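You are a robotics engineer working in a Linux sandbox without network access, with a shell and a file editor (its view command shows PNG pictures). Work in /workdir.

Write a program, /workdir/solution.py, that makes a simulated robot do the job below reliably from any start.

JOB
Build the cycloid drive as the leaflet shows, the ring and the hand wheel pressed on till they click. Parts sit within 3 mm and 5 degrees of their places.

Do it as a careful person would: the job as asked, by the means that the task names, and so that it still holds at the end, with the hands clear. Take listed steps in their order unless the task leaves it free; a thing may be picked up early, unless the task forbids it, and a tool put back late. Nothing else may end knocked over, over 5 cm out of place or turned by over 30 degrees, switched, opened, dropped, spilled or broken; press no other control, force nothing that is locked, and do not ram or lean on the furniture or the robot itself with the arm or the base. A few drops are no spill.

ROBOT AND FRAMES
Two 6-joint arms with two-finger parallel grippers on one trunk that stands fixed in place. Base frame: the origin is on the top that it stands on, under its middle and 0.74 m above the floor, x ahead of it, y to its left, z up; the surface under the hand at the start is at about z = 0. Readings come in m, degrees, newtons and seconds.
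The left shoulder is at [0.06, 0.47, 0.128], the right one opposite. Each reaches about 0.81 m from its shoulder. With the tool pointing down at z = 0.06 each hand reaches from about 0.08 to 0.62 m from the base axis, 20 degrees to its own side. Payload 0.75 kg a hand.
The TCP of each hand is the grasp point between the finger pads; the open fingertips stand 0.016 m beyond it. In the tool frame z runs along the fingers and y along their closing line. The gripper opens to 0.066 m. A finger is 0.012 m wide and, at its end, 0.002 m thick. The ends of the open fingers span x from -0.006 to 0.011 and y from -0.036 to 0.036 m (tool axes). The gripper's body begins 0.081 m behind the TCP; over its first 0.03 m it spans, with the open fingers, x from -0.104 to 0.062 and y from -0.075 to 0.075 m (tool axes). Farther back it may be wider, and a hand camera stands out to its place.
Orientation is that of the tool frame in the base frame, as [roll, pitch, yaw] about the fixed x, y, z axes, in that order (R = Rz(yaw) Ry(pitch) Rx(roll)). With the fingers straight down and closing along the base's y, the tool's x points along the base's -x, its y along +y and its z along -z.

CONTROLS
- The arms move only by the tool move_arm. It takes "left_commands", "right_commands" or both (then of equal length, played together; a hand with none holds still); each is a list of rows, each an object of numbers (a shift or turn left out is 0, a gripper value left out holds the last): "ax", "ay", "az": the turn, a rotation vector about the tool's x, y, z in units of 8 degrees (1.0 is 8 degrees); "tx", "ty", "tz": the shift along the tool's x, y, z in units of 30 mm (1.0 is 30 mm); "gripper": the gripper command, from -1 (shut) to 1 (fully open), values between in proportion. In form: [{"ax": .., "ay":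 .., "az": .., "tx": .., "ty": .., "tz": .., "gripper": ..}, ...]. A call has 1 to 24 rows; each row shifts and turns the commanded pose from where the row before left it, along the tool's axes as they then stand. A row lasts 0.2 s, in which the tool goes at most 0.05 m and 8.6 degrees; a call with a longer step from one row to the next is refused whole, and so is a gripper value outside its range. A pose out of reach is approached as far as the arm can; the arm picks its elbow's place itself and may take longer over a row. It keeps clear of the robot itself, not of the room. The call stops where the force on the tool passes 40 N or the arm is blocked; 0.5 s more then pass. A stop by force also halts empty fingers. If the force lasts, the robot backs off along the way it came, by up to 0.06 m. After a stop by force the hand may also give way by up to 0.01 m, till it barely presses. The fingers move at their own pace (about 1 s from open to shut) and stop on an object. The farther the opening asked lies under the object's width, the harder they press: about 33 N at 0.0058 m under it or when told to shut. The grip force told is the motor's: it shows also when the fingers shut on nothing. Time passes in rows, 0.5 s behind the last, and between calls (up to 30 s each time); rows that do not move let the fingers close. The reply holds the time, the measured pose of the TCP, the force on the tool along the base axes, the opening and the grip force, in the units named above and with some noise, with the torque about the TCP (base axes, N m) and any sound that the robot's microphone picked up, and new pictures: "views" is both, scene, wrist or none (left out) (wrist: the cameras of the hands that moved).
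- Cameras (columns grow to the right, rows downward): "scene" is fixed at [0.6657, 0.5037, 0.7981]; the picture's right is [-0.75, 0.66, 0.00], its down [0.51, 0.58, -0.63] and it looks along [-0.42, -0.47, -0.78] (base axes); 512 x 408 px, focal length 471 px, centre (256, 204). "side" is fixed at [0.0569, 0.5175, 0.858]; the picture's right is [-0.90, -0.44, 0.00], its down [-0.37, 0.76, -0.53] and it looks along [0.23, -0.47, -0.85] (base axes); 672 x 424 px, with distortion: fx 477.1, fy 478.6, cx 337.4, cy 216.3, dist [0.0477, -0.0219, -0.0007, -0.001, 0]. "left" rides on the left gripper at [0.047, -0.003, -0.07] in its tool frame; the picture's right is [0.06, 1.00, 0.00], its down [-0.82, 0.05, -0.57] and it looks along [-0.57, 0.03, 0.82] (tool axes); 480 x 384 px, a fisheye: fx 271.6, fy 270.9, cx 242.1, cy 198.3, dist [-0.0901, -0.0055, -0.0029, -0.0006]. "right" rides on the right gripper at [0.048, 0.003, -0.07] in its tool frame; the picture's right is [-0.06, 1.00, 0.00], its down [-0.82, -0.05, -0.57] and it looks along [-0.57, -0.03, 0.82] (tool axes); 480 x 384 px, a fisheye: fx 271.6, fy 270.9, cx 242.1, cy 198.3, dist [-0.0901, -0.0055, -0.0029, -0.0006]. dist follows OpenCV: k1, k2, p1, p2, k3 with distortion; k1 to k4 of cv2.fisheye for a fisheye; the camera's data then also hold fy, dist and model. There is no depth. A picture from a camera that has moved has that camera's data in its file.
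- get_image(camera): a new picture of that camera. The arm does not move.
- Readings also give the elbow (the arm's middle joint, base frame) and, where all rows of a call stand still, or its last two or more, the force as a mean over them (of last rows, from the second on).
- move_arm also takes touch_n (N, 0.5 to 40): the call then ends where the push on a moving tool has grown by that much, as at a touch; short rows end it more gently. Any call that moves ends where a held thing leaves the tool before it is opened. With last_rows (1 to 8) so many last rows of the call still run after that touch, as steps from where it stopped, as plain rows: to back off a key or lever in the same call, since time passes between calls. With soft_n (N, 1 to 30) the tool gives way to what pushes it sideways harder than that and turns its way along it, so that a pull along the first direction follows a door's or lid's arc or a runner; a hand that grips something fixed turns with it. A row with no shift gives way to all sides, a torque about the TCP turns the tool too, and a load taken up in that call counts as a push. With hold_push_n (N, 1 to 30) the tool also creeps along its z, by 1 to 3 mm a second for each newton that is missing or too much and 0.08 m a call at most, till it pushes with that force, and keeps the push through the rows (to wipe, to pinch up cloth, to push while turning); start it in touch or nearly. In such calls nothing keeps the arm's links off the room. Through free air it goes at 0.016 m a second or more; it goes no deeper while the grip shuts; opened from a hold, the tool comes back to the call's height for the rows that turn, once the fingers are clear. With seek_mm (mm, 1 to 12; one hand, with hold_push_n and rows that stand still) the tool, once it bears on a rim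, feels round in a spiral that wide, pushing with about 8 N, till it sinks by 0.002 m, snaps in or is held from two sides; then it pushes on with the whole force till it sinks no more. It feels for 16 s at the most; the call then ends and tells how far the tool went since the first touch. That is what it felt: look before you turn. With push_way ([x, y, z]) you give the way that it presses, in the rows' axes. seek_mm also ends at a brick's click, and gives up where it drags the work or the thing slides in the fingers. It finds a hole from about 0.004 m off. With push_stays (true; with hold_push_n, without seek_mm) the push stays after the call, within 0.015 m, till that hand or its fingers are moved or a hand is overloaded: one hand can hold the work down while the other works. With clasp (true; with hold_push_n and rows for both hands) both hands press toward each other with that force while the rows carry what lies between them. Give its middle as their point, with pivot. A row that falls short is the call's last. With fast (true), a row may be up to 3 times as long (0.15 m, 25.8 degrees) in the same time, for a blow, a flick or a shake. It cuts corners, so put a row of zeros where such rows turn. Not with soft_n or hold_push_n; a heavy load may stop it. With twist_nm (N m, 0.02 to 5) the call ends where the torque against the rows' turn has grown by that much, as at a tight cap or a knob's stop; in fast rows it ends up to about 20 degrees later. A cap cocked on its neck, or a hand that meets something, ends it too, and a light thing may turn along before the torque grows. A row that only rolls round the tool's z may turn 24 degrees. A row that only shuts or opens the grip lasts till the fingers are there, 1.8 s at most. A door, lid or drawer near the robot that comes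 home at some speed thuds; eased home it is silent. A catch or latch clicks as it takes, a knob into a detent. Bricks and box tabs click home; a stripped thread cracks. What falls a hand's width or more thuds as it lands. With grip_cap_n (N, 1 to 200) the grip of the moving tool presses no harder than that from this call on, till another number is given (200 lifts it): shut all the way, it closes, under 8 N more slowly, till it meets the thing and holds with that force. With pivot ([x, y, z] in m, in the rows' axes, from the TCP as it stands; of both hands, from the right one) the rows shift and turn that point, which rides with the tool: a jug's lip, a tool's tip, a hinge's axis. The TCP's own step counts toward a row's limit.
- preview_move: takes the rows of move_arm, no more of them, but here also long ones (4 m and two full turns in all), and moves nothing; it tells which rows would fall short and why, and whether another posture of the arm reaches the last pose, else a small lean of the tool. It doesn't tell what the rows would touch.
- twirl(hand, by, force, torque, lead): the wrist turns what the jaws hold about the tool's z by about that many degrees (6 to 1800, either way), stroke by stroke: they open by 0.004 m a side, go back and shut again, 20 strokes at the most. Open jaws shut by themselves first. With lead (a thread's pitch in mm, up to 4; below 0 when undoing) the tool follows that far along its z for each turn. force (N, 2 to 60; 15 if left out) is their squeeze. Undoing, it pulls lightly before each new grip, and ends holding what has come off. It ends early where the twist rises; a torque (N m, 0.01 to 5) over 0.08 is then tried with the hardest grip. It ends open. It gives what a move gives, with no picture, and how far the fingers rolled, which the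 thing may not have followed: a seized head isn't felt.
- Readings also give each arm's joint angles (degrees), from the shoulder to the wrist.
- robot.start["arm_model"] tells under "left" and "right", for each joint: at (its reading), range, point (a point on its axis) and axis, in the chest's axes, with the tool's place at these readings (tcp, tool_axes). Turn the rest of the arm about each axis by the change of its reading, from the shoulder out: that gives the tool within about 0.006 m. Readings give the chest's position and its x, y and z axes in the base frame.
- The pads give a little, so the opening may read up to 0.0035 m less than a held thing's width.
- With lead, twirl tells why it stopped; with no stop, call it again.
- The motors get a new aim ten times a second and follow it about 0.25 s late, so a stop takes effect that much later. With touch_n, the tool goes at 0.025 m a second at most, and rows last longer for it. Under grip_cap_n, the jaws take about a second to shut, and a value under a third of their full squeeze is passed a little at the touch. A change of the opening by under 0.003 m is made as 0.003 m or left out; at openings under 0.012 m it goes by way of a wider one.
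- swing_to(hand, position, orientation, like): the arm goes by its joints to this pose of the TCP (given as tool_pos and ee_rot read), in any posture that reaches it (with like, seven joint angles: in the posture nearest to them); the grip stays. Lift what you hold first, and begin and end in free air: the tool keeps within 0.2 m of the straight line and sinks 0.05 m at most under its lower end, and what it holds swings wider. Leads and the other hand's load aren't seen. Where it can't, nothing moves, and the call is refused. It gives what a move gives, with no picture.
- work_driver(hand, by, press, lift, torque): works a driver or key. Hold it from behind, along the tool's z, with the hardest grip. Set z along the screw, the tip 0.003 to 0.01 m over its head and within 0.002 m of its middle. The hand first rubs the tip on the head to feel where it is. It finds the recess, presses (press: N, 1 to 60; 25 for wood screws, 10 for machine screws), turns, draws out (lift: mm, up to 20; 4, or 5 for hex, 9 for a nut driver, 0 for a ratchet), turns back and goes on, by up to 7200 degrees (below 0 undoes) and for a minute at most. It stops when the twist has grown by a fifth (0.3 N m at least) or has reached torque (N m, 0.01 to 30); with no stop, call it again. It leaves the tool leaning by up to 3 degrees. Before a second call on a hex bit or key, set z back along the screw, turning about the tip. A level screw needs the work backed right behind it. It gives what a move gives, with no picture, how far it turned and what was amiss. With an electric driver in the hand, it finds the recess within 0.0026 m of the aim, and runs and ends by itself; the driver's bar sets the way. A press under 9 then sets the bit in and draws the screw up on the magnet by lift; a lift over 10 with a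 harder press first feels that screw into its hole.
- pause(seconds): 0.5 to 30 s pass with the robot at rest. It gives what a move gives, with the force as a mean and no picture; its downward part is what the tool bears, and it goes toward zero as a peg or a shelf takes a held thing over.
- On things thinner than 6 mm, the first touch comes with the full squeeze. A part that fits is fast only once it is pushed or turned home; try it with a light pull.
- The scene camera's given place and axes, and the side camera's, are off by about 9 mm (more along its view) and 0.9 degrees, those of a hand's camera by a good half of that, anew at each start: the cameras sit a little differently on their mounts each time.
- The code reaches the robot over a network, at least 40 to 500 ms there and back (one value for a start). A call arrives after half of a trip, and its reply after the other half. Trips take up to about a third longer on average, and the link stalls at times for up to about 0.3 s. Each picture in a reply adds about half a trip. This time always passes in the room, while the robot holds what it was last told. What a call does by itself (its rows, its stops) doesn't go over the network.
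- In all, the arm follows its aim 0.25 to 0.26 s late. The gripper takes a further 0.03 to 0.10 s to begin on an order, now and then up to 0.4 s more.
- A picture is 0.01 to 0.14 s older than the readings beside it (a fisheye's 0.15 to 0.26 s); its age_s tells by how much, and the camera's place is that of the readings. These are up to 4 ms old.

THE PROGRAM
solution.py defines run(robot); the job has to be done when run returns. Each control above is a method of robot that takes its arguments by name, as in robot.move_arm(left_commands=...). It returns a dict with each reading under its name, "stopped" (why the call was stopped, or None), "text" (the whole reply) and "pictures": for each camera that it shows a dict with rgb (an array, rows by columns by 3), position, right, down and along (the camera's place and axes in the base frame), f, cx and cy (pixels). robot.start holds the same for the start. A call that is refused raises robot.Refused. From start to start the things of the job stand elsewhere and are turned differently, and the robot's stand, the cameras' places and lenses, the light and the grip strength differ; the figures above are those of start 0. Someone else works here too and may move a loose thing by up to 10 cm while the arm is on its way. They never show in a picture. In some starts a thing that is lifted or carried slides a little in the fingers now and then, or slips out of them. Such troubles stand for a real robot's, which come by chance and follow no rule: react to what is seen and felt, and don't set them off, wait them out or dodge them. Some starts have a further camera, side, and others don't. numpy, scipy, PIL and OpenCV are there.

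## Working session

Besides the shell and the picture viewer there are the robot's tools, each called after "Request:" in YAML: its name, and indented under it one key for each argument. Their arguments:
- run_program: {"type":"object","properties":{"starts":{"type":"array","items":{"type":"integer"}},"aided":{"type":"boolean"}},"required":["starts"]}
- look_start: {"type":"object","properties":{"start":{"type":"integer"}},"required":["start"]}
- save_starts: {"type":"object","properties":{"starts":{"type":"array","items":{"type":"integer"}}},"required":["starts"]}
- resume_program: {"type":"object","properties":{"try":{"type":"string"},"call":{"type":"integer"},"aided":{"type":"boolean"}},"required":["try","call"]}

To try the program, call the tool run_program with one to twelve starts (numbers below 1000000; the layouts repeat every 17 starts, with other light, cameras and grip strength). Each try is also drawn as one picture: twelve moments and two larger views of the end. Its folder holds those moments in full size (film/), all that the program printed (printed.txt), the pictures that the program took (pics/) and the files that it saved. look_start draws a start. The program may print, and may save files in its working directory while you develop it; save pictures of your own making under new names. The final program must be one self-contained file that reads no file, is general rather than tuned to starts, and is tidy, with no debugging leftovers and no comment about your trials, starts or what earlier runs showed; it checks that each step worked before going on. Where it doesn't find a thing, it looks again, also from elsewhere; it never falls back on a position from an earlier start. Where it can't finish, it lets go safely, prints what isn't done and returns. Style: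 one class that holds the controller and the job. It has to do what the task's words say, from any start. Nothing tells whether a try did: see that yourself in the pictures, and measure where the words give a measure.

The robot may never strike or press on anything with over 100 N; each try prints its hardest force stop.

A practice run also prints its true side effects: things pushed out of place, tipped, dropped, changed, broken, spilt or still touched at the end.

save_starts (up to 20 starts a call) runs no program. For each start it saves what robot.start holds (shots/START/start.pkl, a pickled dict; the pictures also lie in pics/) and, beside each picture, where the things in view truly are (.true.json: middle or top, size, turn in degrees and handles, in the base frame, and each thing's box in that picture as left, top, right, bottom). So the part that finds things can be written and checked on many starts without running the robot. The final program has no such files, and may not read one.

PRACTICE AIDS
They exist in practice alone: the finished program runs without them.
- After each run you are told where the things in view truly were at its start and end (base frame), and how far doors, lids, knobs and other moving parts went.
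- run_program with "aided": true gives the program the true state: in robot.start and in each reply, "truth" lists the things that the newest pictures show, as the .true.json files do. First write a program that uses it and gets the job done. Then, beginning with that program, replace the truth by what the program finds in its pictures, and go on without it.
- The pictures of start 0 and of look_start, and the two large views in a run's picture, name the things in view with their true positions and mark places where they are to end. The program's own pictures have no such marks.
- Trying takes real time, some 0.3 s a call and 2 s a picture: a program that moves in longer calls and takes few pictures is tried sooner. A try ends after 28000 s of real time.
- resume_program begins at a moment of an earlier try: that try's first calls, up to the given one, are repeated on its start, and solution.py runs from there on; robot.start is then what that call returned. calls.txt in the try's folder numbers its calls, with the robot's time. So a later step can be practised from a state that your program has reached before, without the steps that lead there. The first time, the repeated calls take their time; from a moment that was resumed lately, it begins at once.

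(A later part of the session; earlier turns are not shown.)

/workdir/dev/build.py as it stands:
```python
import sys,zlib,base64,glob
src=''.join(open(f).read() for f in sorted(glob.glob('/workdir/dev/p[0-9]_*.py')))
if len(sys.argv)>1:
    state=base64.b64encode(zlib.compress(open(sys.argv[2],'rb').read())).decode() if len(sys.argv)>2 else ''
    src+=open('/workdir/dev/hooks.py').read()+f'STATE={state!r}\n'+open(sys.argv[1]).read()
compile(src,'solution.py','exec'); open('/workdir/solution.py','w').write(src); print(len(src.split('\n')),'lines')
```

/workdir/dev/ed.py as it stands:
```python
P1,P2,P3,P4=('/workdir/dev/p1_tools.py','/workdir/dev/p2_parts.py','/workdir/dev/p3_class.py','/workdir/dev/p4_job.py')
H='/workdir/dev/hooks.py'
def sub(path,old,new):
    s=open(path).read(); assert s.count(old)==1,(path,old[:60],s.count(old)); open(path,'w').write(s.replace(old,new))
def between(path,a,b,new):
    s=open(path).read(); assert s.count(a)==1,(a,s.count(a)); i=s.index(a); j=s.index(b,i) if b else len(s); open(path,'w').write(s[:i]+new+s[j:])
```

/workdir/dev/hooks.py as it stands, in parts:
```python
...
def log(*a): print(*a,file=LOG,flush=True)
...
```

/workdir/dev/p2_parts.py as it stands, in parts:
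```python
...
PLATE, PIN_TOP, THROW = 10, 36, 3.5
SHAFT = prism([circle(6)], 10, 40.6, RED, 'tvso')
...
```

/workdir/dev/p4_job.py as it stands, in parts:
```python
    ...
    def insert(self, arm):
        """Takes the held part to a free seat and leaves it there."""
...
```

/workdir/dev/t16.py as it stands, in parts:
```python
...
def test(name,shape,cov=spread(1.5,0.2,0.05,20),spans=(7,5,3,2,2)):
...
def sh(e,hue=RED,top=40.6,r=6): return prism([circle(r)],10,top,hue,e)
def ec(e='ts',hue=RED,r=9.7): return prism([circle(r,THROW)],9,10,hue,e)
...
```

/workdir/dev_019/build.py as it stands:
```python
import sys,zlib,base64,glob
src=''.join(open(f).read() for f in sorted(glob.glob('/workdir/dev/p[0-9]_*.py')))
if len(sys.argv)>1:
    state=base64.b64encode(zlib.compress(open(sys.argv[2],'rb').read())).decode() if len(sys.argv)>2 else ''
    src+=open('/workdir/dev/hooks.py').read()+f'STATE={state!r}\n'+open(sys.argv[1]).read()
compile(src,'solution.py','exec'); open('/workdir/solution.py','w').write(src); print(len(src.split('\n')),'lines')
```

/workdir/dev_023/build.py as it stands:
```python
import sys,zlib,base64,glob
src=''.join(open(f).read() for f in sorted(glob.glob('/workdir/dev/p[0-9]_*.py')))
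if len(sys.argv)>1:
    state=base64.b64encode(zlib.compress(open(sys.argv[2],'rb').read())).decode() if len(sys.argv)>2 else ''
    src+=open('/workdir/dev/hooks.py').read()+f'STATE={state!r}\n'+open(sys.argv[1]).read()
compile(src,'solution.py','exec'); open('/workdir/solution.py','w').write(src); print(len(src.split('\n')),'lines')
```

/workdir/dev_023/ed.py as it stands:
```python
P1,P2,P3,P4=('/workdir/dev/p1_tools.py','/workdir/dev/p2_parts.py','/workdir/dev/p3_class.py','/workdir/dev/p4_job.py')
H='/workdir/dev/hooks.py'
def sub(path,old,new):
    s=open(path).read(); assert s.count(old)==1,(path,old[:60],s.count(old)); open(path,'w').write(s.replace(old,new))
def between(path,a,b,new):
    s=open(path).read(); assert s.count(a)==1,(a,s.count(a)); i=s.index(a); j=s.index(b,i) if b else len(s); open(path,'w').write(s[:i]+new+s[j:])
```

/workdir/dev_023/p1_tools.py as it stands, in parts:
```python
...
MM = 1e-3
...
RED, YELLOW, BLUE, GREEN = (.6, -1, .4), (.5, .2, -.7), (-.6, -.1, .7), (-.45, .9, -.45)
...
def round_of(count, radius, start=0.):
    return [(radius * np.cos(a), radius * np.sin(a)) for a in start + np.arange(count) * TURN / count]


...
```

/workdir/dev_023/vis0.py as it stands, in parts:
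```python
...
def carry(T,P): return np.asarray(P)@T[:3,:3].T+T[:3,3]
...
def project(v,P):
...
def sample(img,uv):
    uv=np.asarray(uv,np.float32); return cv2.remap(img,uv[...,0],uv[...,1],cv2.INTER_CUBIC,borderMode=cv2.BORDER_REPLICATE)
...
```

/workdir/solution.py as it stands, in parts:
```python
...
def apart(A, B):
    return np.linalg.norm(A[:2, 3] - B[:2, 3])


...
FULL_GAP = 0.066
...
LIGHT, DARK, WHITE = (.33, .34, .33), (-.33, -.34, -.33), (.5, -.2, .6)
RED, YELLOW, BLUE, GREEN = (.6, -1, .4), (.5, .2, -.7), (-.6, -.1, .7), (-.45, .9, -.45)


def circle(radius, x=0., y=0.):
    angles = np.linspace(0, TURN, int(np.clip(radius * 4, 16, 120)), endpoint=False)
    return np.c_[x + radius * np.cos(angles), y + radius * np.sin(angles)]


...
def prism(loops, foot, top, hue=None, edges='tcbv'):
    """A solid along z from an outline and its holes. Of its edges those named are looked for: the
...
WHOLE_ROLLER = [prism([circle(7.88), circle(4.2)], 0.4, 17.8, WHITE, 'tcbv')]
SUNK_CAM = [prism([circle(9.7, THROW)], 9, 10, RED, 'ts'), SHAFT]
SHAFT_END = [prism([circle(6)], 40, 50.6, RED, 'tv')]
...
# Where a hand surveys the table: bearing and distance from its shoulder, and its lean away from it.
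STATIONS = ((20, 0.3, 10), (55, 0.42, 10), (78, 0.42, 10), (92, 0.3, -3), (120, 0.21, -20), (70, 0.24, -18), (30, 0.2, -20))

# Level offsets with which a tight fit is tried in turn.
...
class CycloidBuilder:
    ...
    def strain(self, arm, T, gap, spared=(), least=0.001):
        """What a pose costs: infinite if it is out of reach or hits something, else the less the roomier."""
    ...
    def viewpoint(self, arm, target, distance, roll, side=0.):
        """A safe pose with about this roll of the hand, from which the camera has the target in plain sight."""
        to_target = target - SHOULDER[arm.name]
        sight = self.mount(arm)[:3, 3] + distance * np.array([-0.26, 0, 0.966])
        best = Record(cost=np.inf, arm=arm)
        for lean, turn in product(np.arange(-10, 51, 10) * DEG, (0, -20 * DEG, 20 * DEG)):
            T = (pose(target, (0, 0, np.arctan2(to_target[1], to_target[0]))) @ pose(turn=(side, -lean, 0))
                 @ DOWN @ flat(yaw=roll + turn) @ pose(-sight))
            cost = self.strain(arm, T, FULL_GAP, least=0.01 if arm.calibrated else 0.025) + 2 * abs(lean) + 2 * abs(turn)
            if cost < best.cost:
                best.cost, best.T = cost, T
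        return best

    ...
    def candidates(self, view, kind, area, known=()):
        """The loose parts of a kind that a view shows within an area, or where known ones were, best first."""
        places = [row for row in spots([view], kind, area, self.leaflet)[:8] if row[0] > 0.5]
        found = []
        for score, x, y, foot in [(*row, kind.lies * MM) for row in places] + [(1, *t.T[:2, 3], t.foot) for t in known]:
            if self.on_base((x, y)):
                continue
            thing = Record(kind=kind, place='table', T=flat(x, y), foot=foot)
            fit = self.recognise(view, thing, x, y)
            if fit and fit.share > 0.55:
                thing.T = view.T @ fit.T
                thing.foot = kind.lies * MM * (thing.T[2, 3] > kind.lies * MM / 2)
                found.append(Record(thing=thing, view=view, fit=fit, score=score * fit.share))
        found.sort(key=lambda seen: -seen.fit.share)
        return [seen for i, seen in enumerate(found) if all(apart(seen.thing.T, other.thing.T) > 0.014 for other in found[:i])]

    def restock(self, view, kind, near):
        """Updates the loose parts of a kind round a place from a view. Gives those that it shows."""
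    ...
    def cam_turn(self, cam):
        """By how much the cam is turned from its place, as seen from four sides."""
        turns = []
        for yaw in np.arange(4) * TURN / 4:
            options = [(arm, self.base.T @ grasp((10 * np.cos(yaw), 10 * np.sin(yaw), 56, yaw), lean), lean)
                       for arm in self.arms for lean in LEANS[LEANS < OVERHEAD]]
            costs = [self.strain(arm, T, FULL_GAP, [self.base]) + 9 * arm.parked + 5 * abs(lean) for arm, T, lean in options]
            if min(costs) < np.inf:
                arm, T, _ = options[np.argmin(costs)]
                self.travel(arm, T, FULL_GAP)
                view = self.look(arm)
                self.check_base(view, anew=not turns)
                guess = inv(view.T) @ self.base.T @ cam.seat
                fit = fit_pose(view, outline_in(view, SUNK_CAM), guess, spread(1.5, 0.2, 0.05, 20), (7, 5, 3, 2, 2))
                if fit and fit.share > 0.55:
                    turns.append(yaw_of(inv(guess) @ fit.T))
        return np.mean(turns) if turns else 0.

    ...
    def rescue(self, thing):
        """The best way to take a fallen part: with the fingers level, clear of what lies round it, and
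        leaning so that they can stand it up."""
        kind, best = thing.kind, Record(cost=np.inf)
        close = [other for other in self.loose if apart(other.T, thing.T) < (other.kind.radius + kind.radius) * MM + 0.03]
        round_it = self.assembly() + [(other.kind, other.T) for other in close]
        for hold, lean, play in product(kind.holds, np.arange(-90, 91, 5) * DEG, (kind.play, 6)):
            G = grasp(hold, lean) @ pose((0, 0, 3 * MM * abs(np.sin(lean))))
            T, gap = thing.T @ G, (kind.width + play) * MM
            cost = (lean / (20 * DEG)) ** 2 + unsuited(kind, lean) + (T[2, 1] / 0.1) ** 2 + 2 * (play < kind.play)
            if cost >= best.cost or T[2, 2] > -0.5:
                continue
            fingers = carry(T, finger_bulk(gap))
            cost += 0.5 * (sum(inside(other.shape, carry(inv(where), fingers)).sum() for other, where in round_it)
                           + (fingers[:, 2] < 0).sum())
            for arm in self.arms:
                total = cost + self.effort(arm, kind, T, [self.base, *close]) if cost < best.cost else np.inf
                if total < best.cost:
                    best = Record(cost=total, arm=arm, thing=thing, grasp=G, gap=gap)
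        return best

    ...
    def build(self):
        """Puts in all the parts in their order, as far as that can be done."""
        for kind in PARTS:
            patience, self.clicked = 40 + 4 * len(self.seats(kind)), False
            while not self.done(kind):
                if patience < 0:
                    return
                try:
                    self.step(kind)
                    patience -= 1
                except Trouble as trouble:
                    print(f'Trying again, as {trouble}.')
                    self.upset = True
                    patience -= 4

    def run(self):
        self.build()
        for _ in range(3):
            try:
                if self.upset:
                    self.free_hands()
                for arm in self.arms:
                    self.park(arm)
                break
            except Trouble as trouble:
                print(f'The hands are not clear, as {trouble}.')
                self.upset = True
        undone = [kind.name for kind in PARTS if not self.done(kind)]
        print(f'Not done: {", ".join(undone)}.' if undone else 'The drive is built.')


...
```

```bash
cd /workdir; cat > dev/t17.py <<'EOF'
import sys; sys.path.insert(0,'dev')
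from t16 import *
H=[(1,-1,0),(1,-.75,-.25),(1,-.5,-.5),(1,-.25,-.75),(.9,-.5,-.5),(1.1,-.5,-.5)]
for h in H[1:]: test('ecc '+str(h),[ec(hue=h),SHAFT])
for h in H: test('both '+str(h),[ec(hue=h),sh('tvso',h)])
h=(1,-.6,-.4)
for r in (9.6,9.8,9.9,10): test('r %.1f'%r,[ec(hue=h,r=r),sh('tvso',RED)])
for e in ('tso','tvo','tvs','tvco'): test(e,[ec(hue=h),sh(e,RED)])
EOF
python3 dev/t17.py
```

```text
ecc (1, -0.75, -0.25)        views [-0.1  0.1  0.3  0.3] [1.7 1.8 1.8 3. ] mean 0.87 (small 0.82, max 2.3) median 1.03 (2.8) weighted 0.93 (2.6) 0+2 1.48 1+3 1.56 slope 0.92
ecc (1, -0.5, -0.5)          views [ 0.  -0.   0.3  0.6] [1.8 2.  1.9 3.2] mean 0.93 (small 0.92, max 2.2) median 1.09 (2.4) weighted 0.94 (2.0) 0+2 1.51 1+3 1.79 slope 0.94
ecc (1, -0.25, -0.75)        views [ 0.7 -0.4  0.3  1.2] [2.8 2.3 2.2 4.3] mean 1.60 (small 1.40, max 7.0) median 1.43 (3.3) weighted 1.29 (4.9) 0+2 1.87 1+3 2.56 slope 0.96
ecc (0.9, -0.5, -0.5)        views [-0.1 -1.7  0.2  1.7] [2.  2.1 1.7 3.4] mean 1.22 (small 1.17, max 2.8) median 1.32 (3.7) weighted 1.16 (2.8) 0+2 1.53 1+3 1.99 slope 0.92
ecc (1.1, -0.5, -0.5)        views [0.7 0.2 0.3 0.7] [3.2 5.4 2.8 5.4] mean 2.56 (small 2.40, max 11.1) median 2.14 (10.8) weighted 2.09 (8.1) 0+2 2.48 1+3 3.55 slope 0.82
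both (1, -1, 0)              views [-0.2  0.9  0.3 -0.6] [1.6 2.  1.6 3.5] mean 1.07 (small 1.03, max 2.9) median 1.14 (3.3) weighted 1.03 (3.1) 0+2 1.37 1+3 1.81 slope 0.91
both (1, -0.75, -0.25)       views [-0.2  1.   0.3 -0.6] [1.7 2.4 1.6 3.8] mean 1.14 (small 1.13, max 2.7) median 1.15 (2.8) weighted 1.04 (2.8) 0+2 1.40 1+3 2.12 slope 0.91
both (1, -0.5, -0.5)         views [-0.1  0.6  0.2 -0.6] [2.  2.7 1.7 4.4] mean 1.49 (small 1.39, max 4.4) median 1.38 (4.1) weighted 1.25 (3.4) 0+2 1.56 1+3 2.66 slope 0.85
both (1, -0.25, -0.75)       views [ 0.1 -0.2  0.2  0.6] [3.1 2.4 1.8 4.4] mean 1.76 (small 1.65, max 5.6) median 1.64 (4.5) weighted 1.47 (4.4) 0+2 2.00 1+3 2.65 slope 0.85
both (0.9, -0.5, -0.5)       views [-0.3 -1.   0.1  0.8] [2.1 2.7 1.6 3.7] mean 1.47 (small 1.41, max 4.1) median 1.44 (4.2) weighted 1.34 (4.4) 0+2 1.57 1+3 2.35 slope 0.87
both (1.1, -0.5, -0.5)       views [ 0.3  0.8  0.5 -0.7] [3.6 5.4 2.7 5.8] mean 2.74 (small 2.50, max 8.6) median 2.11 (6.3) weighted 2.28 (6.7) 0+2 2.59 1+3 3.94 slope 0.75
r 9.6                        views [ 0.3 -1.4  0.3  1.6] [2.1 2.1 1.9 3.3] mean 1.09 (small 1.14, max 2.4) median 1.15 (2.5) weighted 0.95 (2.3) 0+2 1.49 1+3 2.01 slope 0.96
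r 9.8                        views [-0.3  1.1  0.3 -0.4] [1.8 1.8 2.  3. ] mean 0.92 (small 0.83, max 2.6) median 1.15 (2.9) weighted 1.07 (2.9) 0+2 1.64 1+3 1.49 slope 0.91
r 9.9                        views [-0.4  1.8  0.2 -1.1] [1.9 1.7 2.1 3.2] mean 1.01 (small 0.87, max 3.6) median 1.35 (3.6) weighted 1.21 (3.7) 0+2 1.76 1+3 1.46 slope 0.90
r 10.0                       views [-0.4  2.6  0.3 -1.9] [2.  1.7 2.3 3.3] mean 1.10 (small 0.94, max 4.0) median 1.52 (4.0) weighted 1.34 (4.1) 0+2 1.88 1+3 1.53 slope 0.91
tso                          views [-0.1  0.   0.2  0.5] [1.7 1.9 1.9 2.9] mean 0.83 (small 0.81, max 2.3) median 0.98 (2.2) weighted 0.86 (2.5) 0+2 1.44 1+3 1.60 slope 0.93
tvo                          views [-0.3  0.8  0.3 -0.6] [2.  2.5 1.9 3.4] mean 1.11 (small 0.98, max 2.6) median 1.42 (3.3) weighted 1.25 (2.9) 0+2 1.67 1+3 1.57 slope 0.87
tvs                          views [-0.3  0.   0.3  0.4] [2.2 1.9 1.9 3.1] mean 1.00 (small 1.03, max 3.3) median 1.12 (3.4) weighted 0.99 (2.7) 0+2 1.66 1+3 1.71 slope 0.92
tvco                         views [-0.2  0.3  0.2  0.1] [1.8 2.1 1.9 3.7] mean 0.99 (small 0.90, max 2.4) median 1.23 (3.1) weighted 1.04 (2.5) 0+2 1.60 1+3 1.74 slope 0.91
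```

```bash
cd /workdir; cat > dev/t18.py <<'EOF'
import sys; sys.path.insert(0,'dev')
from t16 import *
for h in [(1,-.7,-.3),(.97,-.7,-.3),(.94,-.7,-.3),(.9,-.7,-.3),(1.04,-.7,-.3),(.95,-.75,-.25),(.95,-.6,-.4)]: test('tso ecc '+str(h),[ec(hue=h),sh('tso')])
seen=set()
for d in D:
    if d['run'] in seen: continue
    seen.add(d['run']); out=[]
    for v,g in d['v']:
        P=np.c_[np.array(round_of(40,10.8))*MM+[THROW*MM,0],np.full(40,0.0096)]
        c=sample(v.rgb,project(v,carry(g,P))[None])[0]; c=c[c.sum(1)>np.median(c.sum(1))].mean(0)
        P=np.c_[np.array(round_of(40,8))*MM+[THROW*MM,0],np.full(40,0.01)][[0,1,2,3,-1,-2,-3]]
        r=sample(v.rgb,project(v,carry(g,P))[None])[0].mean(0)
        out.append(np.r_[c,r])
    print(d['run'],np.mean(out,0).round())
EOF
python3 dev/t18.py
```

```text
tso ecc (1, -0.7, -0.3)      views [-0.1  0.1  0.2  0.5] [1.6 1.8 1.9 2.9] mean 0.83 (small 0.78, max 2.6) median 0.96 (2.6) weighted 0.86 (2.7) 0+2 1.42 1+3 1.50 slope 0.93
tso ecc (0.97, -0.7, -0.3)   views [-0.2 -0.3  0.2  0.7] [1.7 1.8 1.7 2.9] mean 0.90 (small 0.83, max 2.7) median 1.00 (2.7) weighted 0.89 (2.8) 0+2 1.38 1+3 1.56 slope 0.93
tso ecc (0.94, -0.7, -0.3)   views [-0.2 -0.6  0.2  1. ] [1.8 1.8 1.7 3. ] mean 1.04 (small 0.96, max 3.0) median 1.10 (3.2) weighted 1.02 (3.1) 0+2 1.45 1+3 1.66 slope 0.92
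tso ecc (0.9, -0.7, -0.3)    views [-0.2 -1.2  0.1  1.5] [2.  2.  1.9 3.2] mean 1.30 (small 1.19, max 3.7) median 1.34 (3.8) weighted 1.28 (3.6) 0+2 1.62 1+3 1.85 slope 0.92
tso ecc (1.04, -0.7, -0.3)   views [-0.   0.5  0.2  0.2] [1.8 1.9 2.1 2.9] mean 0.89 (small 0.84, max 2.6) median 1.07 (2.7) weighted 0.97 (2.7) 0+2 1.60 1+3 1.50 slope 0.92
tso ecc (0.95, -0.75, -0.25) views [-0.2 -0.4  0.2  0.9] [1.8 1.8 1.7 2.9] mean 1.01 (small 0.94, max 3.0) median 1.08 (3.1) weighted 1.00 (3.1) 0+2 1.44 1+3 1.62 slope 0.92
tso ecc (0.95, -0.6, -0.4)   views [-0.2 -0.6  0.2  1. ] [1.8 1.9 1.7 3. ] mean 0.95 (small 0.89, max 2.5) median 1.05 (3.0) weighted 0.93 (2.8) 0+2 1.38 1+3 1.69 slope 0.93
021_start125 [123.  78.  75. 122.  23.  18.]
021_start126 [132.  94.  92. 133.  26.  21.]
021_start127 [147. 109. 111. 170.  46.  39.]
021_start130 [167. 114. 105. 162.  37.  28.]
021_start131 [122. 104. 112. 138.  33.  28.]
021_start132 [152. 114. 111. 148.  34.  27.]
022_start133 [140. 116. 119. 145.  42.  39.]
022_start134 [178. 137. 132. 175.  54.  44.]
022_start135 [129.  82.  82. 129.  24.  18.]
022_start136 [131.  96. 100. 130.  28.  26.]
022_start137 [134. 114. 117. 153.  34.  28.]
022_start138 [165. 142. 141. 182.  62.  53.]
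022_start139 [138.  86.  83. 160.  38.  31.]
022_start140 [142. 107. 108. 140.  33.  29.]
022_start141 [168. 143. 143. 163.  51.  44.]
022_start142 [134.  96.  96. 133.  27.  22.]
022_start143 [117.  80.  76. 109.  20.  13.]
022_start144 [134.  77.  71. 148.  35.  26.]
024_start145 [129.  89.  91. 141.  32.  28.]
024_start146 [164. 127. 129. 177.  62.  56.]
024_start147 [163. 119. 110. 153.  39.  31.]
024_start148 [129.  96.  95. 132.  31.  25.]
024_start149 [160. 115. 114. 155.  38.  32.]
024_start150 [144. 129. 141. 159.  44.  40.]
024_start151 [133. 100. 100. 114.  26.  24.]
024_start152 [180. 150. 151. 181.  40.  33.]
024_start153 [126.  93.  99. 133.  30.  25.]
024_start154 [150. 114. 110. 152.  33.  26.]
024_start155 [127.  99.  96. 142.  42.  33.]
024_start156 [118.  93.  98. 133.  28.  25.]
```

```bash
cd /workdir; python3 - <<'EOF'
exec(open('/workdir/dev/ed.py').read())
sub(P1,"RED, YELLOW, BLUE, GREEN = (.6, -1, .4), (.5, .2, -.7), (-.6, -.1, .7), (-.45, .9, -.45)\n","RED, YELLOW, BLUE, GREEN = (.6, -1, .4), (.5, .2, -.7), (-.6, -.1, .7), (-.45, .9, -.45)\nRED_ON_BLUE = (1, -.7, -.3)\n")
sub(P2,"prism([circle(9.7, THROW)], 9, 10, RED, 'ts')","prism([circle(9.7, THROW)], 9, 10, RED_ON_BLUE, 'ts')")
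EOF
python3 - <<'EOF'
import re,glob,numpy as np
for run in sorted(glob.glob('/workdir/runs/0[12]*_start*')):
    try: L=open(run+'/log.txt').read()
    except: continue
    P=np.array([[float(x) for x in m.split()[:2]] for m in re.findall(r'base TRUE \[([^]]*)\]',L)])
    if len(P)>1:
        d=np.linalg.norm(np.diff(P,axis=0),axis=1)
        if d.max()>3: print(run[-12:],d.round())
    n=len(re.findall('picked False',L))
    if n: print(run[-12:],'picked False',n)
EOF
python3 dev/build.py; awk 'length>120{print FILENAME": "FNR": "length}' dev/p[1-4]_*.py; python3 -m pyflakes solution.py 2>&1 | head
```

```text
/017_start11 picked False 10
/017_start15 picked False 1
s/017_start2 picked False 4
s/017_start9 picked False 11
018_start102 picked False 1
018_start103 picked False 11
018_start105 picked False 12
018_start106 picked False 1
018_start107 picked False 3
018_start108 picked False 14
018_start109 picked False 6
018_start110 picked False 1
018_start111 picked False 2
018_start112 picked False 2
018_start113 picked False 4
019_start103 picked False 1
019_start105 picked False 2
019_start108 picked False 2
019_start113 picked False 3
019_start114 picked False 3
019_start117 picked False 5
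019_start118 picked False 1
019_start121 picked False 10
019_start123 picked False 1
021_start125 picked False 24
021_start126 picked False 2
021_start127 picked False 20
021_start128 picked False 1
021_start129 [0. 0. 0. 4. 0. 0.]
021_start129 picked False 23
021_start130 picked False 11
021_start131 picked False 1
021_start132 picked False 26
022_start133 picked False 1
022_start134 picked False 4
022_start135 [0. 0. 0. 0. 0. 0. 0. 0. 9. 0. 0. 0.]
022_start137 picked False 2
022_start141 picked False 1
022_start143 picked False 1
022_start144 picked False 1
023_start134 picked False 1
023_start135 [0. 0. 0. 0. 0. 0. 0. 0. 8. 0. 1. 0.]
023_start143 picked False 1
024_start145 picked False 1
024_start146 picked False 3
024_start150 picked False 1
024_start153 picked False 1
024_start154 picked False 2
024_start155 picked False 3
024_start156 picked False 1
1909 lines
dev/p2_parts.py: 166: 124
dev/p3_class.py: 338: 121
dev/p3_class.py: 432: 127
dev/p4_job.py: 359: 125
dev/p4_job.py: 515: 122
python3.13: No module named pyflakes
```

```bash
cd /workdir; for s in 145 146 150 153 154 155 156; do echo == $s; grep -B7 'picked False' runs/024_start$s/log.txt | grep -v 'settle\|acc base' | cut -c1-190 | tail -24; done | head -120
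```

```text
== 145
[93 170s] loose roller(365,32,0) roller(405,-43,0) roller(338,-45,0) roller(309,182,0) roller(238,185,0) roller(409,-179,0) roller(401,264,0) cam(205,-297,0) bearing(350,-159,0) disc(313,-26
[93 170s] CHECKPOINT
[93 170s] PICK roller left cost 0.0 [308.6 182.1   0. ] yaw 0.0 tilt 0.0 lean 0 to [242. -27.  10.]
[99 210s]   fit#14 acc roller v30 1.00/47 d [ 0.7   0.11 -0.24  0.03  0.    0.  ] [239.3 148.3  -0.2] yaw 0.0 tilt 0.0 TRUE [236. 151.   0.] yaw -146.0 tilt 0
[99 210s]   fit#15 acc roller v30 1.00/47 d [-0.26 -0.32 -0.52  0.    0.01 -0.  ] [401.8 264.8  -0.5] yaw -0.0 tilt 0.0 TRUE [397. 268.   0.] yaw -56.0 tilt 0
[99 210s]   fit#16 acc roller v30 1.00/47 d [ 0.53  0.6  -0.24  0.    0.   -0.  ] [237.6 184.7  -0.2] yaw -0.0 tilt 0.0 TRUE [234. 187.   0.] yaw 123.0 tilt 0
[99 210s]   fit#17 acc roller v30 1.00/47 d [ 0.4   0.08 -0.27 -0.    0.02 -0.  ] [365.   31.7  -0.2] yaw -0.0 tilt 0.0 TRUE [363.  36.   0.] yaw -137.0 tilt 0
[99 210s] picked False 0.066
== 146
[133 258s] DONE roller False TRUE [303.  16.  10.] yaw -53.0 tilt 0 cam TRUE [ 103. -213.    0.] yaw 7.0 tilt 0 base TRUE [347.  24.   0.] yaw 88.0 tilt 0
[133 258s] CHECKPOINT
[133 258s] PICK roller left cost 0.0 [249.1 284.5   0. ] yaw 0.0 tilt 0.0 lean 0 to [313.  50.  10.]
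[136 263s]   fit#29 acc roller v39 1.00/47 d [-0.82  0.37  0.21 -0.04 -0.04 -0.  ] [244.3 152.3   0.2] yaw 0.0 tilt 0.1 TRUE [244. 157.   0.] yaw 92.0 tilt 0
[136 263s]   fit#30 acc roller v39 1.00/47 d [-0.09  0.17  0.85 -0.   -0.02  0.  ] [248.9 284.7   0.8] yaw 0.0 tilt 0.0 TRUE [248. 289.   0.] yaw 91.0 tilt 0
[139 267s]   fit#31 acc roller v40 0.36/47 d [ 0.08 -0.04  0.07 -0.   -0.02 -3.73] [249.  284.7   0.1] yaw -3.7 tilt 0.0 TRUE [248. 289.   0.] yaw 91.0 tilt 0
[140 269s] picked False 0.0277
--
[582 1055s] CAMTURN -0.5 TRUE [347.  28.  10.] yaw 88.0 tilt 0 TRUE [347.  24.   0.] yaw 88.0 tilt 0
[582 1055s] DONE disc False TRUE [348.  28.  10.] yaw -32.0 tilt 0 cam TRUE [347.  28.  10.] yaw 88.0 tilt 0 base TRUE [347.  24.   0.] yaw 88.0 tilt 0
[582 1055s] CHECKPOINT
[582 1055s] PICK flange right cost 1.1 [ 374.2 -175.     0. ] yaw 6.3 tilt 0.0 lean 7 to [347.  21.  12.]
[588 1070s]   fit#162 acc flange v148 0.95/166 d [ 0.11  0.5  -0.45 -0.3  -0.03  3.03] [ 373.8 -175.    -0.4] yaw 3.0 tilt 0.3 TRUE [ 383. -167.    0.] yaw 124.0 tilt 0
[591 1075s]   fit#163 acc flange v149 0.00/157 d [0. 0. 0. 0. 0. 0.] [ 373.8 -174.9    0. ] yaw 3.0 tilt 0.0 TRUE [ 400. -211.    0.] yaw 174.0 tilt 0
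[592 1077s] picked False 0.0376
[592 1077s] PICK flange right cost 1.3 [ 373.8 -175.    -0.4] yaw 3.0 tilt 0.3 lean 7 to [347.  21.  12.]
[595 1083s]   fit#164 acc flange v150 0.89/79 d [ 0.82  0.81 -1.22 -0.14  0.01  0.33] [ 394.8 -222.2   -1.2] yaw 52.8 tilt 0.1 TRUE [ 400. -211.    0.] yaw 174.0 tilt 0
[598 1088s]   fit#165 acc flange v151 0.95/166 d [ 0.9  -1.19 -2.67 -0.15 -0.13  0.68] [ 395.8 -222.    -2.7] yaw 53.2 tilt 0.2 TRUE [ 400. -211.    0.] yaw 174.0 tilt 0
[601 1095s]   fit#166 acc flange v152 0.91/167 d [-0.   -0.54 -2.55 -0.11  0.2   0.57] [ 394.7 -222.3   -2.6] yaw 53.1 tilt 0.2 TRUE [ 400. -211.    0.] yaw 174.0 tilt 0
[605 1105s]   fit#167 acc flange v153 0.96/167 d [ 0.02  0.53 -2.27 -0.09  0.25  0.58] [ 395.5 -222.8   -2.3] yaw 53.1 tilt 0.3 TRUE [ 400. -211.    0.] yaw 174.0 tilt 0
[605 1105s] picked False 0.0656
== 150
[134 271s] DONE roller False TRUE [299.   3.  10.] yaw 137.0 tilt 0 cam TRUE [ 296. -375.    0.] yaw 60.0 tilt 0 base TRUE [338. -19.   0.] yaw 99.0 tilt 0
[134 271s] CHECKPOINT
[134 271s] PICK roller left cost 0.2 [352.2 100.7   0. ] yaw 0.0 tilt 0.0 lean 0 to [332.  28.  10.]
[138 279s]   fit#30 acc roller v40 0.96/47 d [ 0.14 -0.31  0.27  0.04 -0.03 -0.  ] [406.3 100.9   0.3] yaw -0.0 tilt 0.0 TRUE [406.  98.   0.] yaw -52.0 tilt 0
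[141 287s]   fit#31 acc roller v41 1.00/47 d [ 0.89 -1.17 -0.59  0.03  0.03 -0.  ] [407.  100.5  -0.6] yaw 0.0 tilt 0.0 TRUE [406.  98.   0.] yaw -52.0 tilt 0
[144 294s]   fit#32 acc roller v42 1.00/47 d [-0.33 -0.3  -0.82 -0.    0.02 -0.  ] [406.3 100.9  -0.8] yaw -0.0 tilt 0.0 TRUE [406.  98.   0.] yaw -52.0 tilt 0
[148 305s]   fit#33 acc roller v43 1.00/47 d [-0.05  0.68 -0.27  0.    0.   -0.  ] [406.6 100.4  -0.3] yaw -0.0 tilt 0.0 TRUE [406.  98.   0.] yaw -52.0 tilt 0
[148 305s] picked False 0.0659
== 153
[500 909s] DONE disc False TRUE [311. -35.  10.] yaw -91.0 tilt 0 cam TRUE [311. -34.  10.] yaw -90.0 tilt 0 base TRUE [311. -31.   0.] yaw -90.0 tilt 0
[500 909s] CHECKPOINT
[500 909s] PICK flange right cost 0.0 [ 291.1 -258.8    0. ] yaw -62.1 tilt 0.0 lean 0 to [309. -31.  12.]
[504 920s]   fit#149 acc flange v122 0.93/163 d [ 0.1  -0.55 -1.2  -0.63 -0.09 -2.42] [ 240.9 -244.9   -1.2] yaw -32.4 tilt 0.6 TRUE [ 242. -251.    0.] yaw -32.0 tilt 0
[507 927s]   fit#150 acc flange v123 0.93/166 d [-0.45 -0.49 -1.9  -0.02  0.12 -2.35] [ 241.5 -244.3   -1.9] yaw -32.3 tilt 0.1 TRUE [ 242. -251.    0.] yaw -32.0 tilt 0
[510 933s]   fit#151 acc flange v124 0.95/166 d [-0.74  0.3  -2.46 -0.12  0.07 -2.54] [ 240.6 -245.2   -2.5] yaw -32.5 tilt 0.1 TRUE [ 242. -251.    0.] yaw -32.0 tilt 0
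[514 944s]   fit#152 acc flange v125 0.90/166 d [ 0.07 -0.09 -1.84 -0.2  -0.03 -2.68] [ 241.1 -244.4   -1.8] yaw -32.7 tilt 0.2 TRUE [ 242. -251.    0.] yaw -32.0 tilt 0
[514 944s] picked False 0.0657
== 154
[310 545s] INSPECT roller [-0.1  0.3  0.6] yaw 0.0 tilt 0.1
[310 545s] DONE roller False TRUE [268.  26.  10.] yaw -41.0 tilt 0 cam TRUE [ 355. -241.    0.] yaw 163.0 tilt 0 base TRUE [278. -18.   0.] yaw 51.0 tilt 0
[310 545s] CHECKPOINT
[310 545s] PICK roller left cost 2.7 [ 37.7 302.9  -0.4] yaw -0.0 tilt 0.0 lean 14 to [324. -18.  10.]
[313 550s]   fit#90 acc roller v78 0.96/47 d [ 1.   -1.04  0.13 -0.01 -0.01  0.  ] [ -7.3 245.8   0.1] yaw 0.0 tilt 0.0 TRUE [ -5. 247.   0.] yaw -179.0 tilt 0
[319 564s]   fit#91 acc roller v79 1.00/47 d [ 0.41  0.24 -0.05  0.04 -0.02 -0.  ] [ -9.4 247.6  -0.1] yaw -0.0 tilt 0.0 TRUE [ -5. 247.   0.] yaw -179.0 tilt 0
[322 570s]   fit#92 acc roller v80 1.00/47 d [-0.12 -1.28  0.11  0.03 -0.01  0.  ] [ -9.9 246.6   0.1] yaw -0.0 tilt 0.0 TRUE [ -5. 247.   0.] yaw -179.0 tilt 0
[322 570s] picked False 0.0658
--
[455 792s]   fit#133 acc disc v108 0.93/451 d [ 2.22  2.67 -0.32  0.1   0.09 -0.25] [ 227.7 -193.2    8.7] yaw 12.5 tilt 0.1 TRUE [ 226. -193.    9.] yaw -108.0 tilt 0
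[462 804s]   lower hand push 5: [ 1.11  1.   -0.39] F [-1.9, -3.0, 13.5] 
[463 806s]   lower hand push 8: [ 2.84  0.66 -0.14] F [-0.3, 0.0, 17.4] 
[466 810s]   fit#134 acc disc v109 0.10/457 d [ 0.53  0.36  0.56  0.01 -0.05  0.02] [ 226.9 -195.1    9.6] yaw 12.7 tilt 0.0 TRUE [ 227. -190.    9.] yaw -108.0 tilt 0
[467 813s] picked False 0.0508
== 155
[332 610s]   fit#101 insp roller v84 0.97/34 d [ 0.18 -0.08  0.05  0.06  0.24  0.  ] [423.9   0.4  10.4] yaw -96.7 tilt 0.2 TRUE [422.   2.  10.] yaw 46.0 tilt 0
[332 610s] INSPECT roller [ 0.2 -0.1  0. ] yaw 0.0 tilt 0.2
[332 610s] DONE roller False TRUE [422.   2.  10.] yaw 46.0 tilt 0 cam TRUE [225. -21.   0.] yaw -43.0 tilt 0 base TRUE [378. -10.   0.] yaw -36.0 tilt 0
[332 610s] CHECKPOINT
[332 610s] PICK cam right cost 0.5 [225.5 -19.4   0. ] yaw 83.0 tilt 0.0 lean 7 to [380. -11.  10.]
[335 616s]   fit#102 acc cam v85 0.97/61 d [  0.62   0.4    0.1   -0.05   0.05 -23.76] [224.3 -18.6   0.1] yaw -42.7 tilt 0.1 TRUE [225. -21.   0.] yaw -43.0 tilt 0
[335 616s] picked False 0.066
[335 616s] PICK cam right cost 0.7 [224.3 -18.6   0.1] yaw -42.7 tilt 0.1 lean 7 to [380. -11.  10.]
[338 623s]   fit#103 acc cam v86 0.81/85 d [  0.66   1.12   0.2   -0.04  -0.23 -26.13] [224.8 -18.3   0.2] yaw -7.2 tilt 0.2 TRUE [225. -21.   0.] yaw -43.0 tilt 0
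[338 623s] picked False 0.066
[338 623s] PICK cam right cost 2.0 [224.8 -18.3   0.2] yaw -7.2 tilt 0.2 lean 14 to [380. -11.  10.]
[341 629s]   fit#104 acc cam v87 0.95/93 d [ 0.71  0.15  0.08  0.02 -0.07 11.55] [224.6 -18.5   0.1] yaw -45.3 tilt 0.1 TRUE [225. -21.   0.] yaw -43.0 tilt 0
[341 629s] picked False 0.066
== 156
[490 924s] DONE disc False TRUE [359.  29.  10.] yaw -90.0 tilt 0 cam TRUE [360.  29.  10.] yaw 147.0 tilt 0 base TRUE [362.  28.   0.] yaw 151.0 tilt 0
[490 924s] CHECKPOINT
[490 924s] PICK flange right cost 2.1 [ 332.5 -281.3    0. ] yaw -46.7 tilt 0.0 lean 7 to [359.  26.  11.]
[495 937s]   fit#153 acc flange v121 0.89/154 d [-0.17 -1.08 -1.3  -0.1   0.18  2.88] [ 280.  -264.5   -1.3] yaw -42.1 tilt 0.2 TRUE [ 293. -265.    0.] yaw 78.0 tilt 0
[498 944s]   fit#154 acc flange v122 0.93/165 d [-0.07 -0.74 -1.41  0.01 -0.05  2.59] [ 280.3 -264.4   -1.4] yaw -42.4 tilt 0.0 TRUE [ 293. -265.    0.] yaw 78.0 tilt 0
[501 951s]   fit#155 acc flange v123 0.93/166 d [-0.05 -0.03 -2.13 -0.08  0.1   2.54] [ 279.4 -265.3   -2.1] yaw -42.5 tilt 0.1 TRUE [ 293. -265.    0.] yaw 78.0 tilt 0
[505 961s]   fit#156 acc flange v124 0.90/166 d [-0.45  0.27 -1.74 -0.07  0.19  2.35] [ 279.4 -264.8   -1.7] yaw -42.6 tilt 0.2 TRUE [ 293. -265.    0.] yaw 78.0 tilt 0
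[505 961s] picked False 0.0653
```

```bash
cd /workdir; python3 - <<'EOF'
exec(open('/workdir/dev/ed.py').read())
sub(P2,"STATIONS = ((20, 0.3, 10), (55, 0.42, 10), (78, 0.42, 10), (92, 0.3, -3), (120, 0.21, -20), (70, 0.24, -18), (30, 0.2, -20))",
"STATIONS = ((20, 0.3, 10), (55, 0.42, 10), (78, 0.42, 10), (92, 0.3, -3),\n            (120, 0.21, -20), (70, 0.24, -18), (30, 0.2, -20))")
sub(P3,"""            cost = self.strain(arm, T, FULL_GAP, least=0.01 if arm.calibrated else 0.025) + 2 * abs(lean) + 2 * abs(turn)
""","""            cost = self.strain(arm, T, FULL_GAP, least=0.01 if arm.calibrated else 0.025) + 2 * (abs(lean) + abs(turn))
""")
sub(P3,"""        return [seen for i, seen in enumerate(found) if all(apart(seen.thing.T, other.thing.T) > 0.014 for other in found[:i])]
""","""        return [seen for i, seen in enumerate(found)
                if all(apart(seen.thing.T, other.thing.T) > 0.014 for other in found[:i])]
""")
sub(P4,"""            costs = [self.strain(arm, T, FULL_GAP, [self.base]) + 9 * arm.parked + 5 * abs(lean) for arm, T, lean in options]
""","""            costs = [self.strain(arm, T, FULL_GAP, [self.base]) + 9 * arm.parked + 5 * abs(lean)
                     for arm, T, lean in options]
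""")
sub(P4,"""        close = [other for other in self.loose if apart(other.T, thing.T) < (other.kind.radius + kind.radius) * MM + 0.03]
""","""        close = [other for other in self.loose if apart(other.T, thing.T) < (other.kind.radius + kind.radius + 30) * MM]
""")
EOF
python3 dev/build.py; awk 'length>120{print FILENAME": "FNR": "length}' dev/p[1-4]_*.py
python3 - <<'EOF'
import ast,re,collections
src=open('/workdir/solution.py').read(); t=ast.parse(src)
words=collections.Counter(re.findall(r'[A-Za-z_]\w*',re.sub(r'#.*','',src)))
for n in ast.walk(t):
    if isinstance(n,(ast.FunctionDef,ast.ClassDef)):
        if words[n.name]<2: print('unused def',n.name)
    if isinstance(n,ast.FunctionDef):
        loads={x.id for x in ast.walk(n) if isinstance(x,ast.Name) and isinstance(x.ctx,ast.Load)}
        st={x.id for x in ast.walk(n) if isinstance(x,ast.Name) and isinstance(x.ctx,ast.Store)}|{a.arg for a in n.args.args}
        u=st-loads-{'_'}
        if u: print(n.name,'unused locals',u)
for n in t.body:
    if isinstance(n,ast.Assign):
        for x in ast.walk(n):
            if isinstance(x,ast.Name) and isinstance(x.ctx,ast.Store) and words[x.id]<2: print('unused const',x.id)
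attrs_l={x.attr for x in ast.walk(t) if isinstance(x,ast.Attribute) and isinstance(x.ctx,ast.Load)}
attrs_s={x.attr for x in ast.walk(t) if isinstance(x,ast.Attribute) and isinstance(x.ctx,ast.Store)}
kws={k.arg for x in ast.walk(t) if isinstance(x,ast.Call) and getattr(x.func,'id','')=='Record' for k in x.keywords}
print('attrs never read',(attrs_s|kws)-attrs_l)
EOF
```

```text
1912 lines
is_red unused locals {'light'}
is_yellow unused locals {'light'}
is_green unused locals {'light'}
is_blue unused locals {'light'}
is_bluish unused locals {'light'}
unused def __init__
lose_track unused locals {'self'}
adapt_lead unused locals {'self'}
station unused locals {'self'}
gripped unused locals {'self'}
accept_hold unused locals {'self'}
holding unused locals {'self'}
attrs never read set()
```

```bash
cd /workdir; python3 - <<'EOF'
exec(open('/workdir/dev/ed.py').read())
sub(P4,"""                except Trouble as trouble:
                    print(f'Trying again, as {trouble}.')
""","""                except (Trouble, np.linalg.LinAlgError) as trouble:
                    print(f'Trying again: {trouble}.')
""")
sub(P4,"print(f'The hands are not clear, as {trouble}.')","print(f'The hands are not clear yet: {trouble}.')")
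EOF
python3 dev/build.py; cp -r dev dev_025; tail -45 solution.py
```

```text
1912 lines
        elif self.base_lost:
            self.regain_base()
        elif self.built and not self.built[-1].checked:
            self.finish(self.built[-1])
        elif sum(thing.kind is kind for thing in self.loose) < len(self.seats(kind)):
            self.find_missing(kind)
        else:
            self.add_part(kind)

    def done(self, kind):
        return not self.seats(kind) and all(part.checked for part in self.built if part.kind is kind)

    def build(self):
        """Puts in all the parts in their order, as far as that can be done."""
        for kind in PARTS:
            patience, self.clicked = 40 + 4 * len(self.seats(kind)), False
            while not self.done(kind):
                if patience < 0:
                    return
                try:
                    self.step(kind)
                    patience -= 1
                except (Trouble, np.linalg.LinAlgError) as trouble:
                    print(f'Trying again: {trouble}.')
                    self.upset = True
                    patience -= 4

    def run(self):
        self.build()
        for _ in range(3):
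            try:
                if self.upset:
                    self.free_hands()
                for arm in self.arms:
                    self.park(arm)
                break
            except Trouble as trouble:
                print(f'The hands are not clear yet: {trouble}.')
                self.upset = True
        undone = [kind.name for kind in PARTS if not self.done(kind)]
        print(f'Not done: {", ".join(undone)}.' if undone else 'The drive is built.')


def run(robot):
    CycloidBuilder(robot).run()
```

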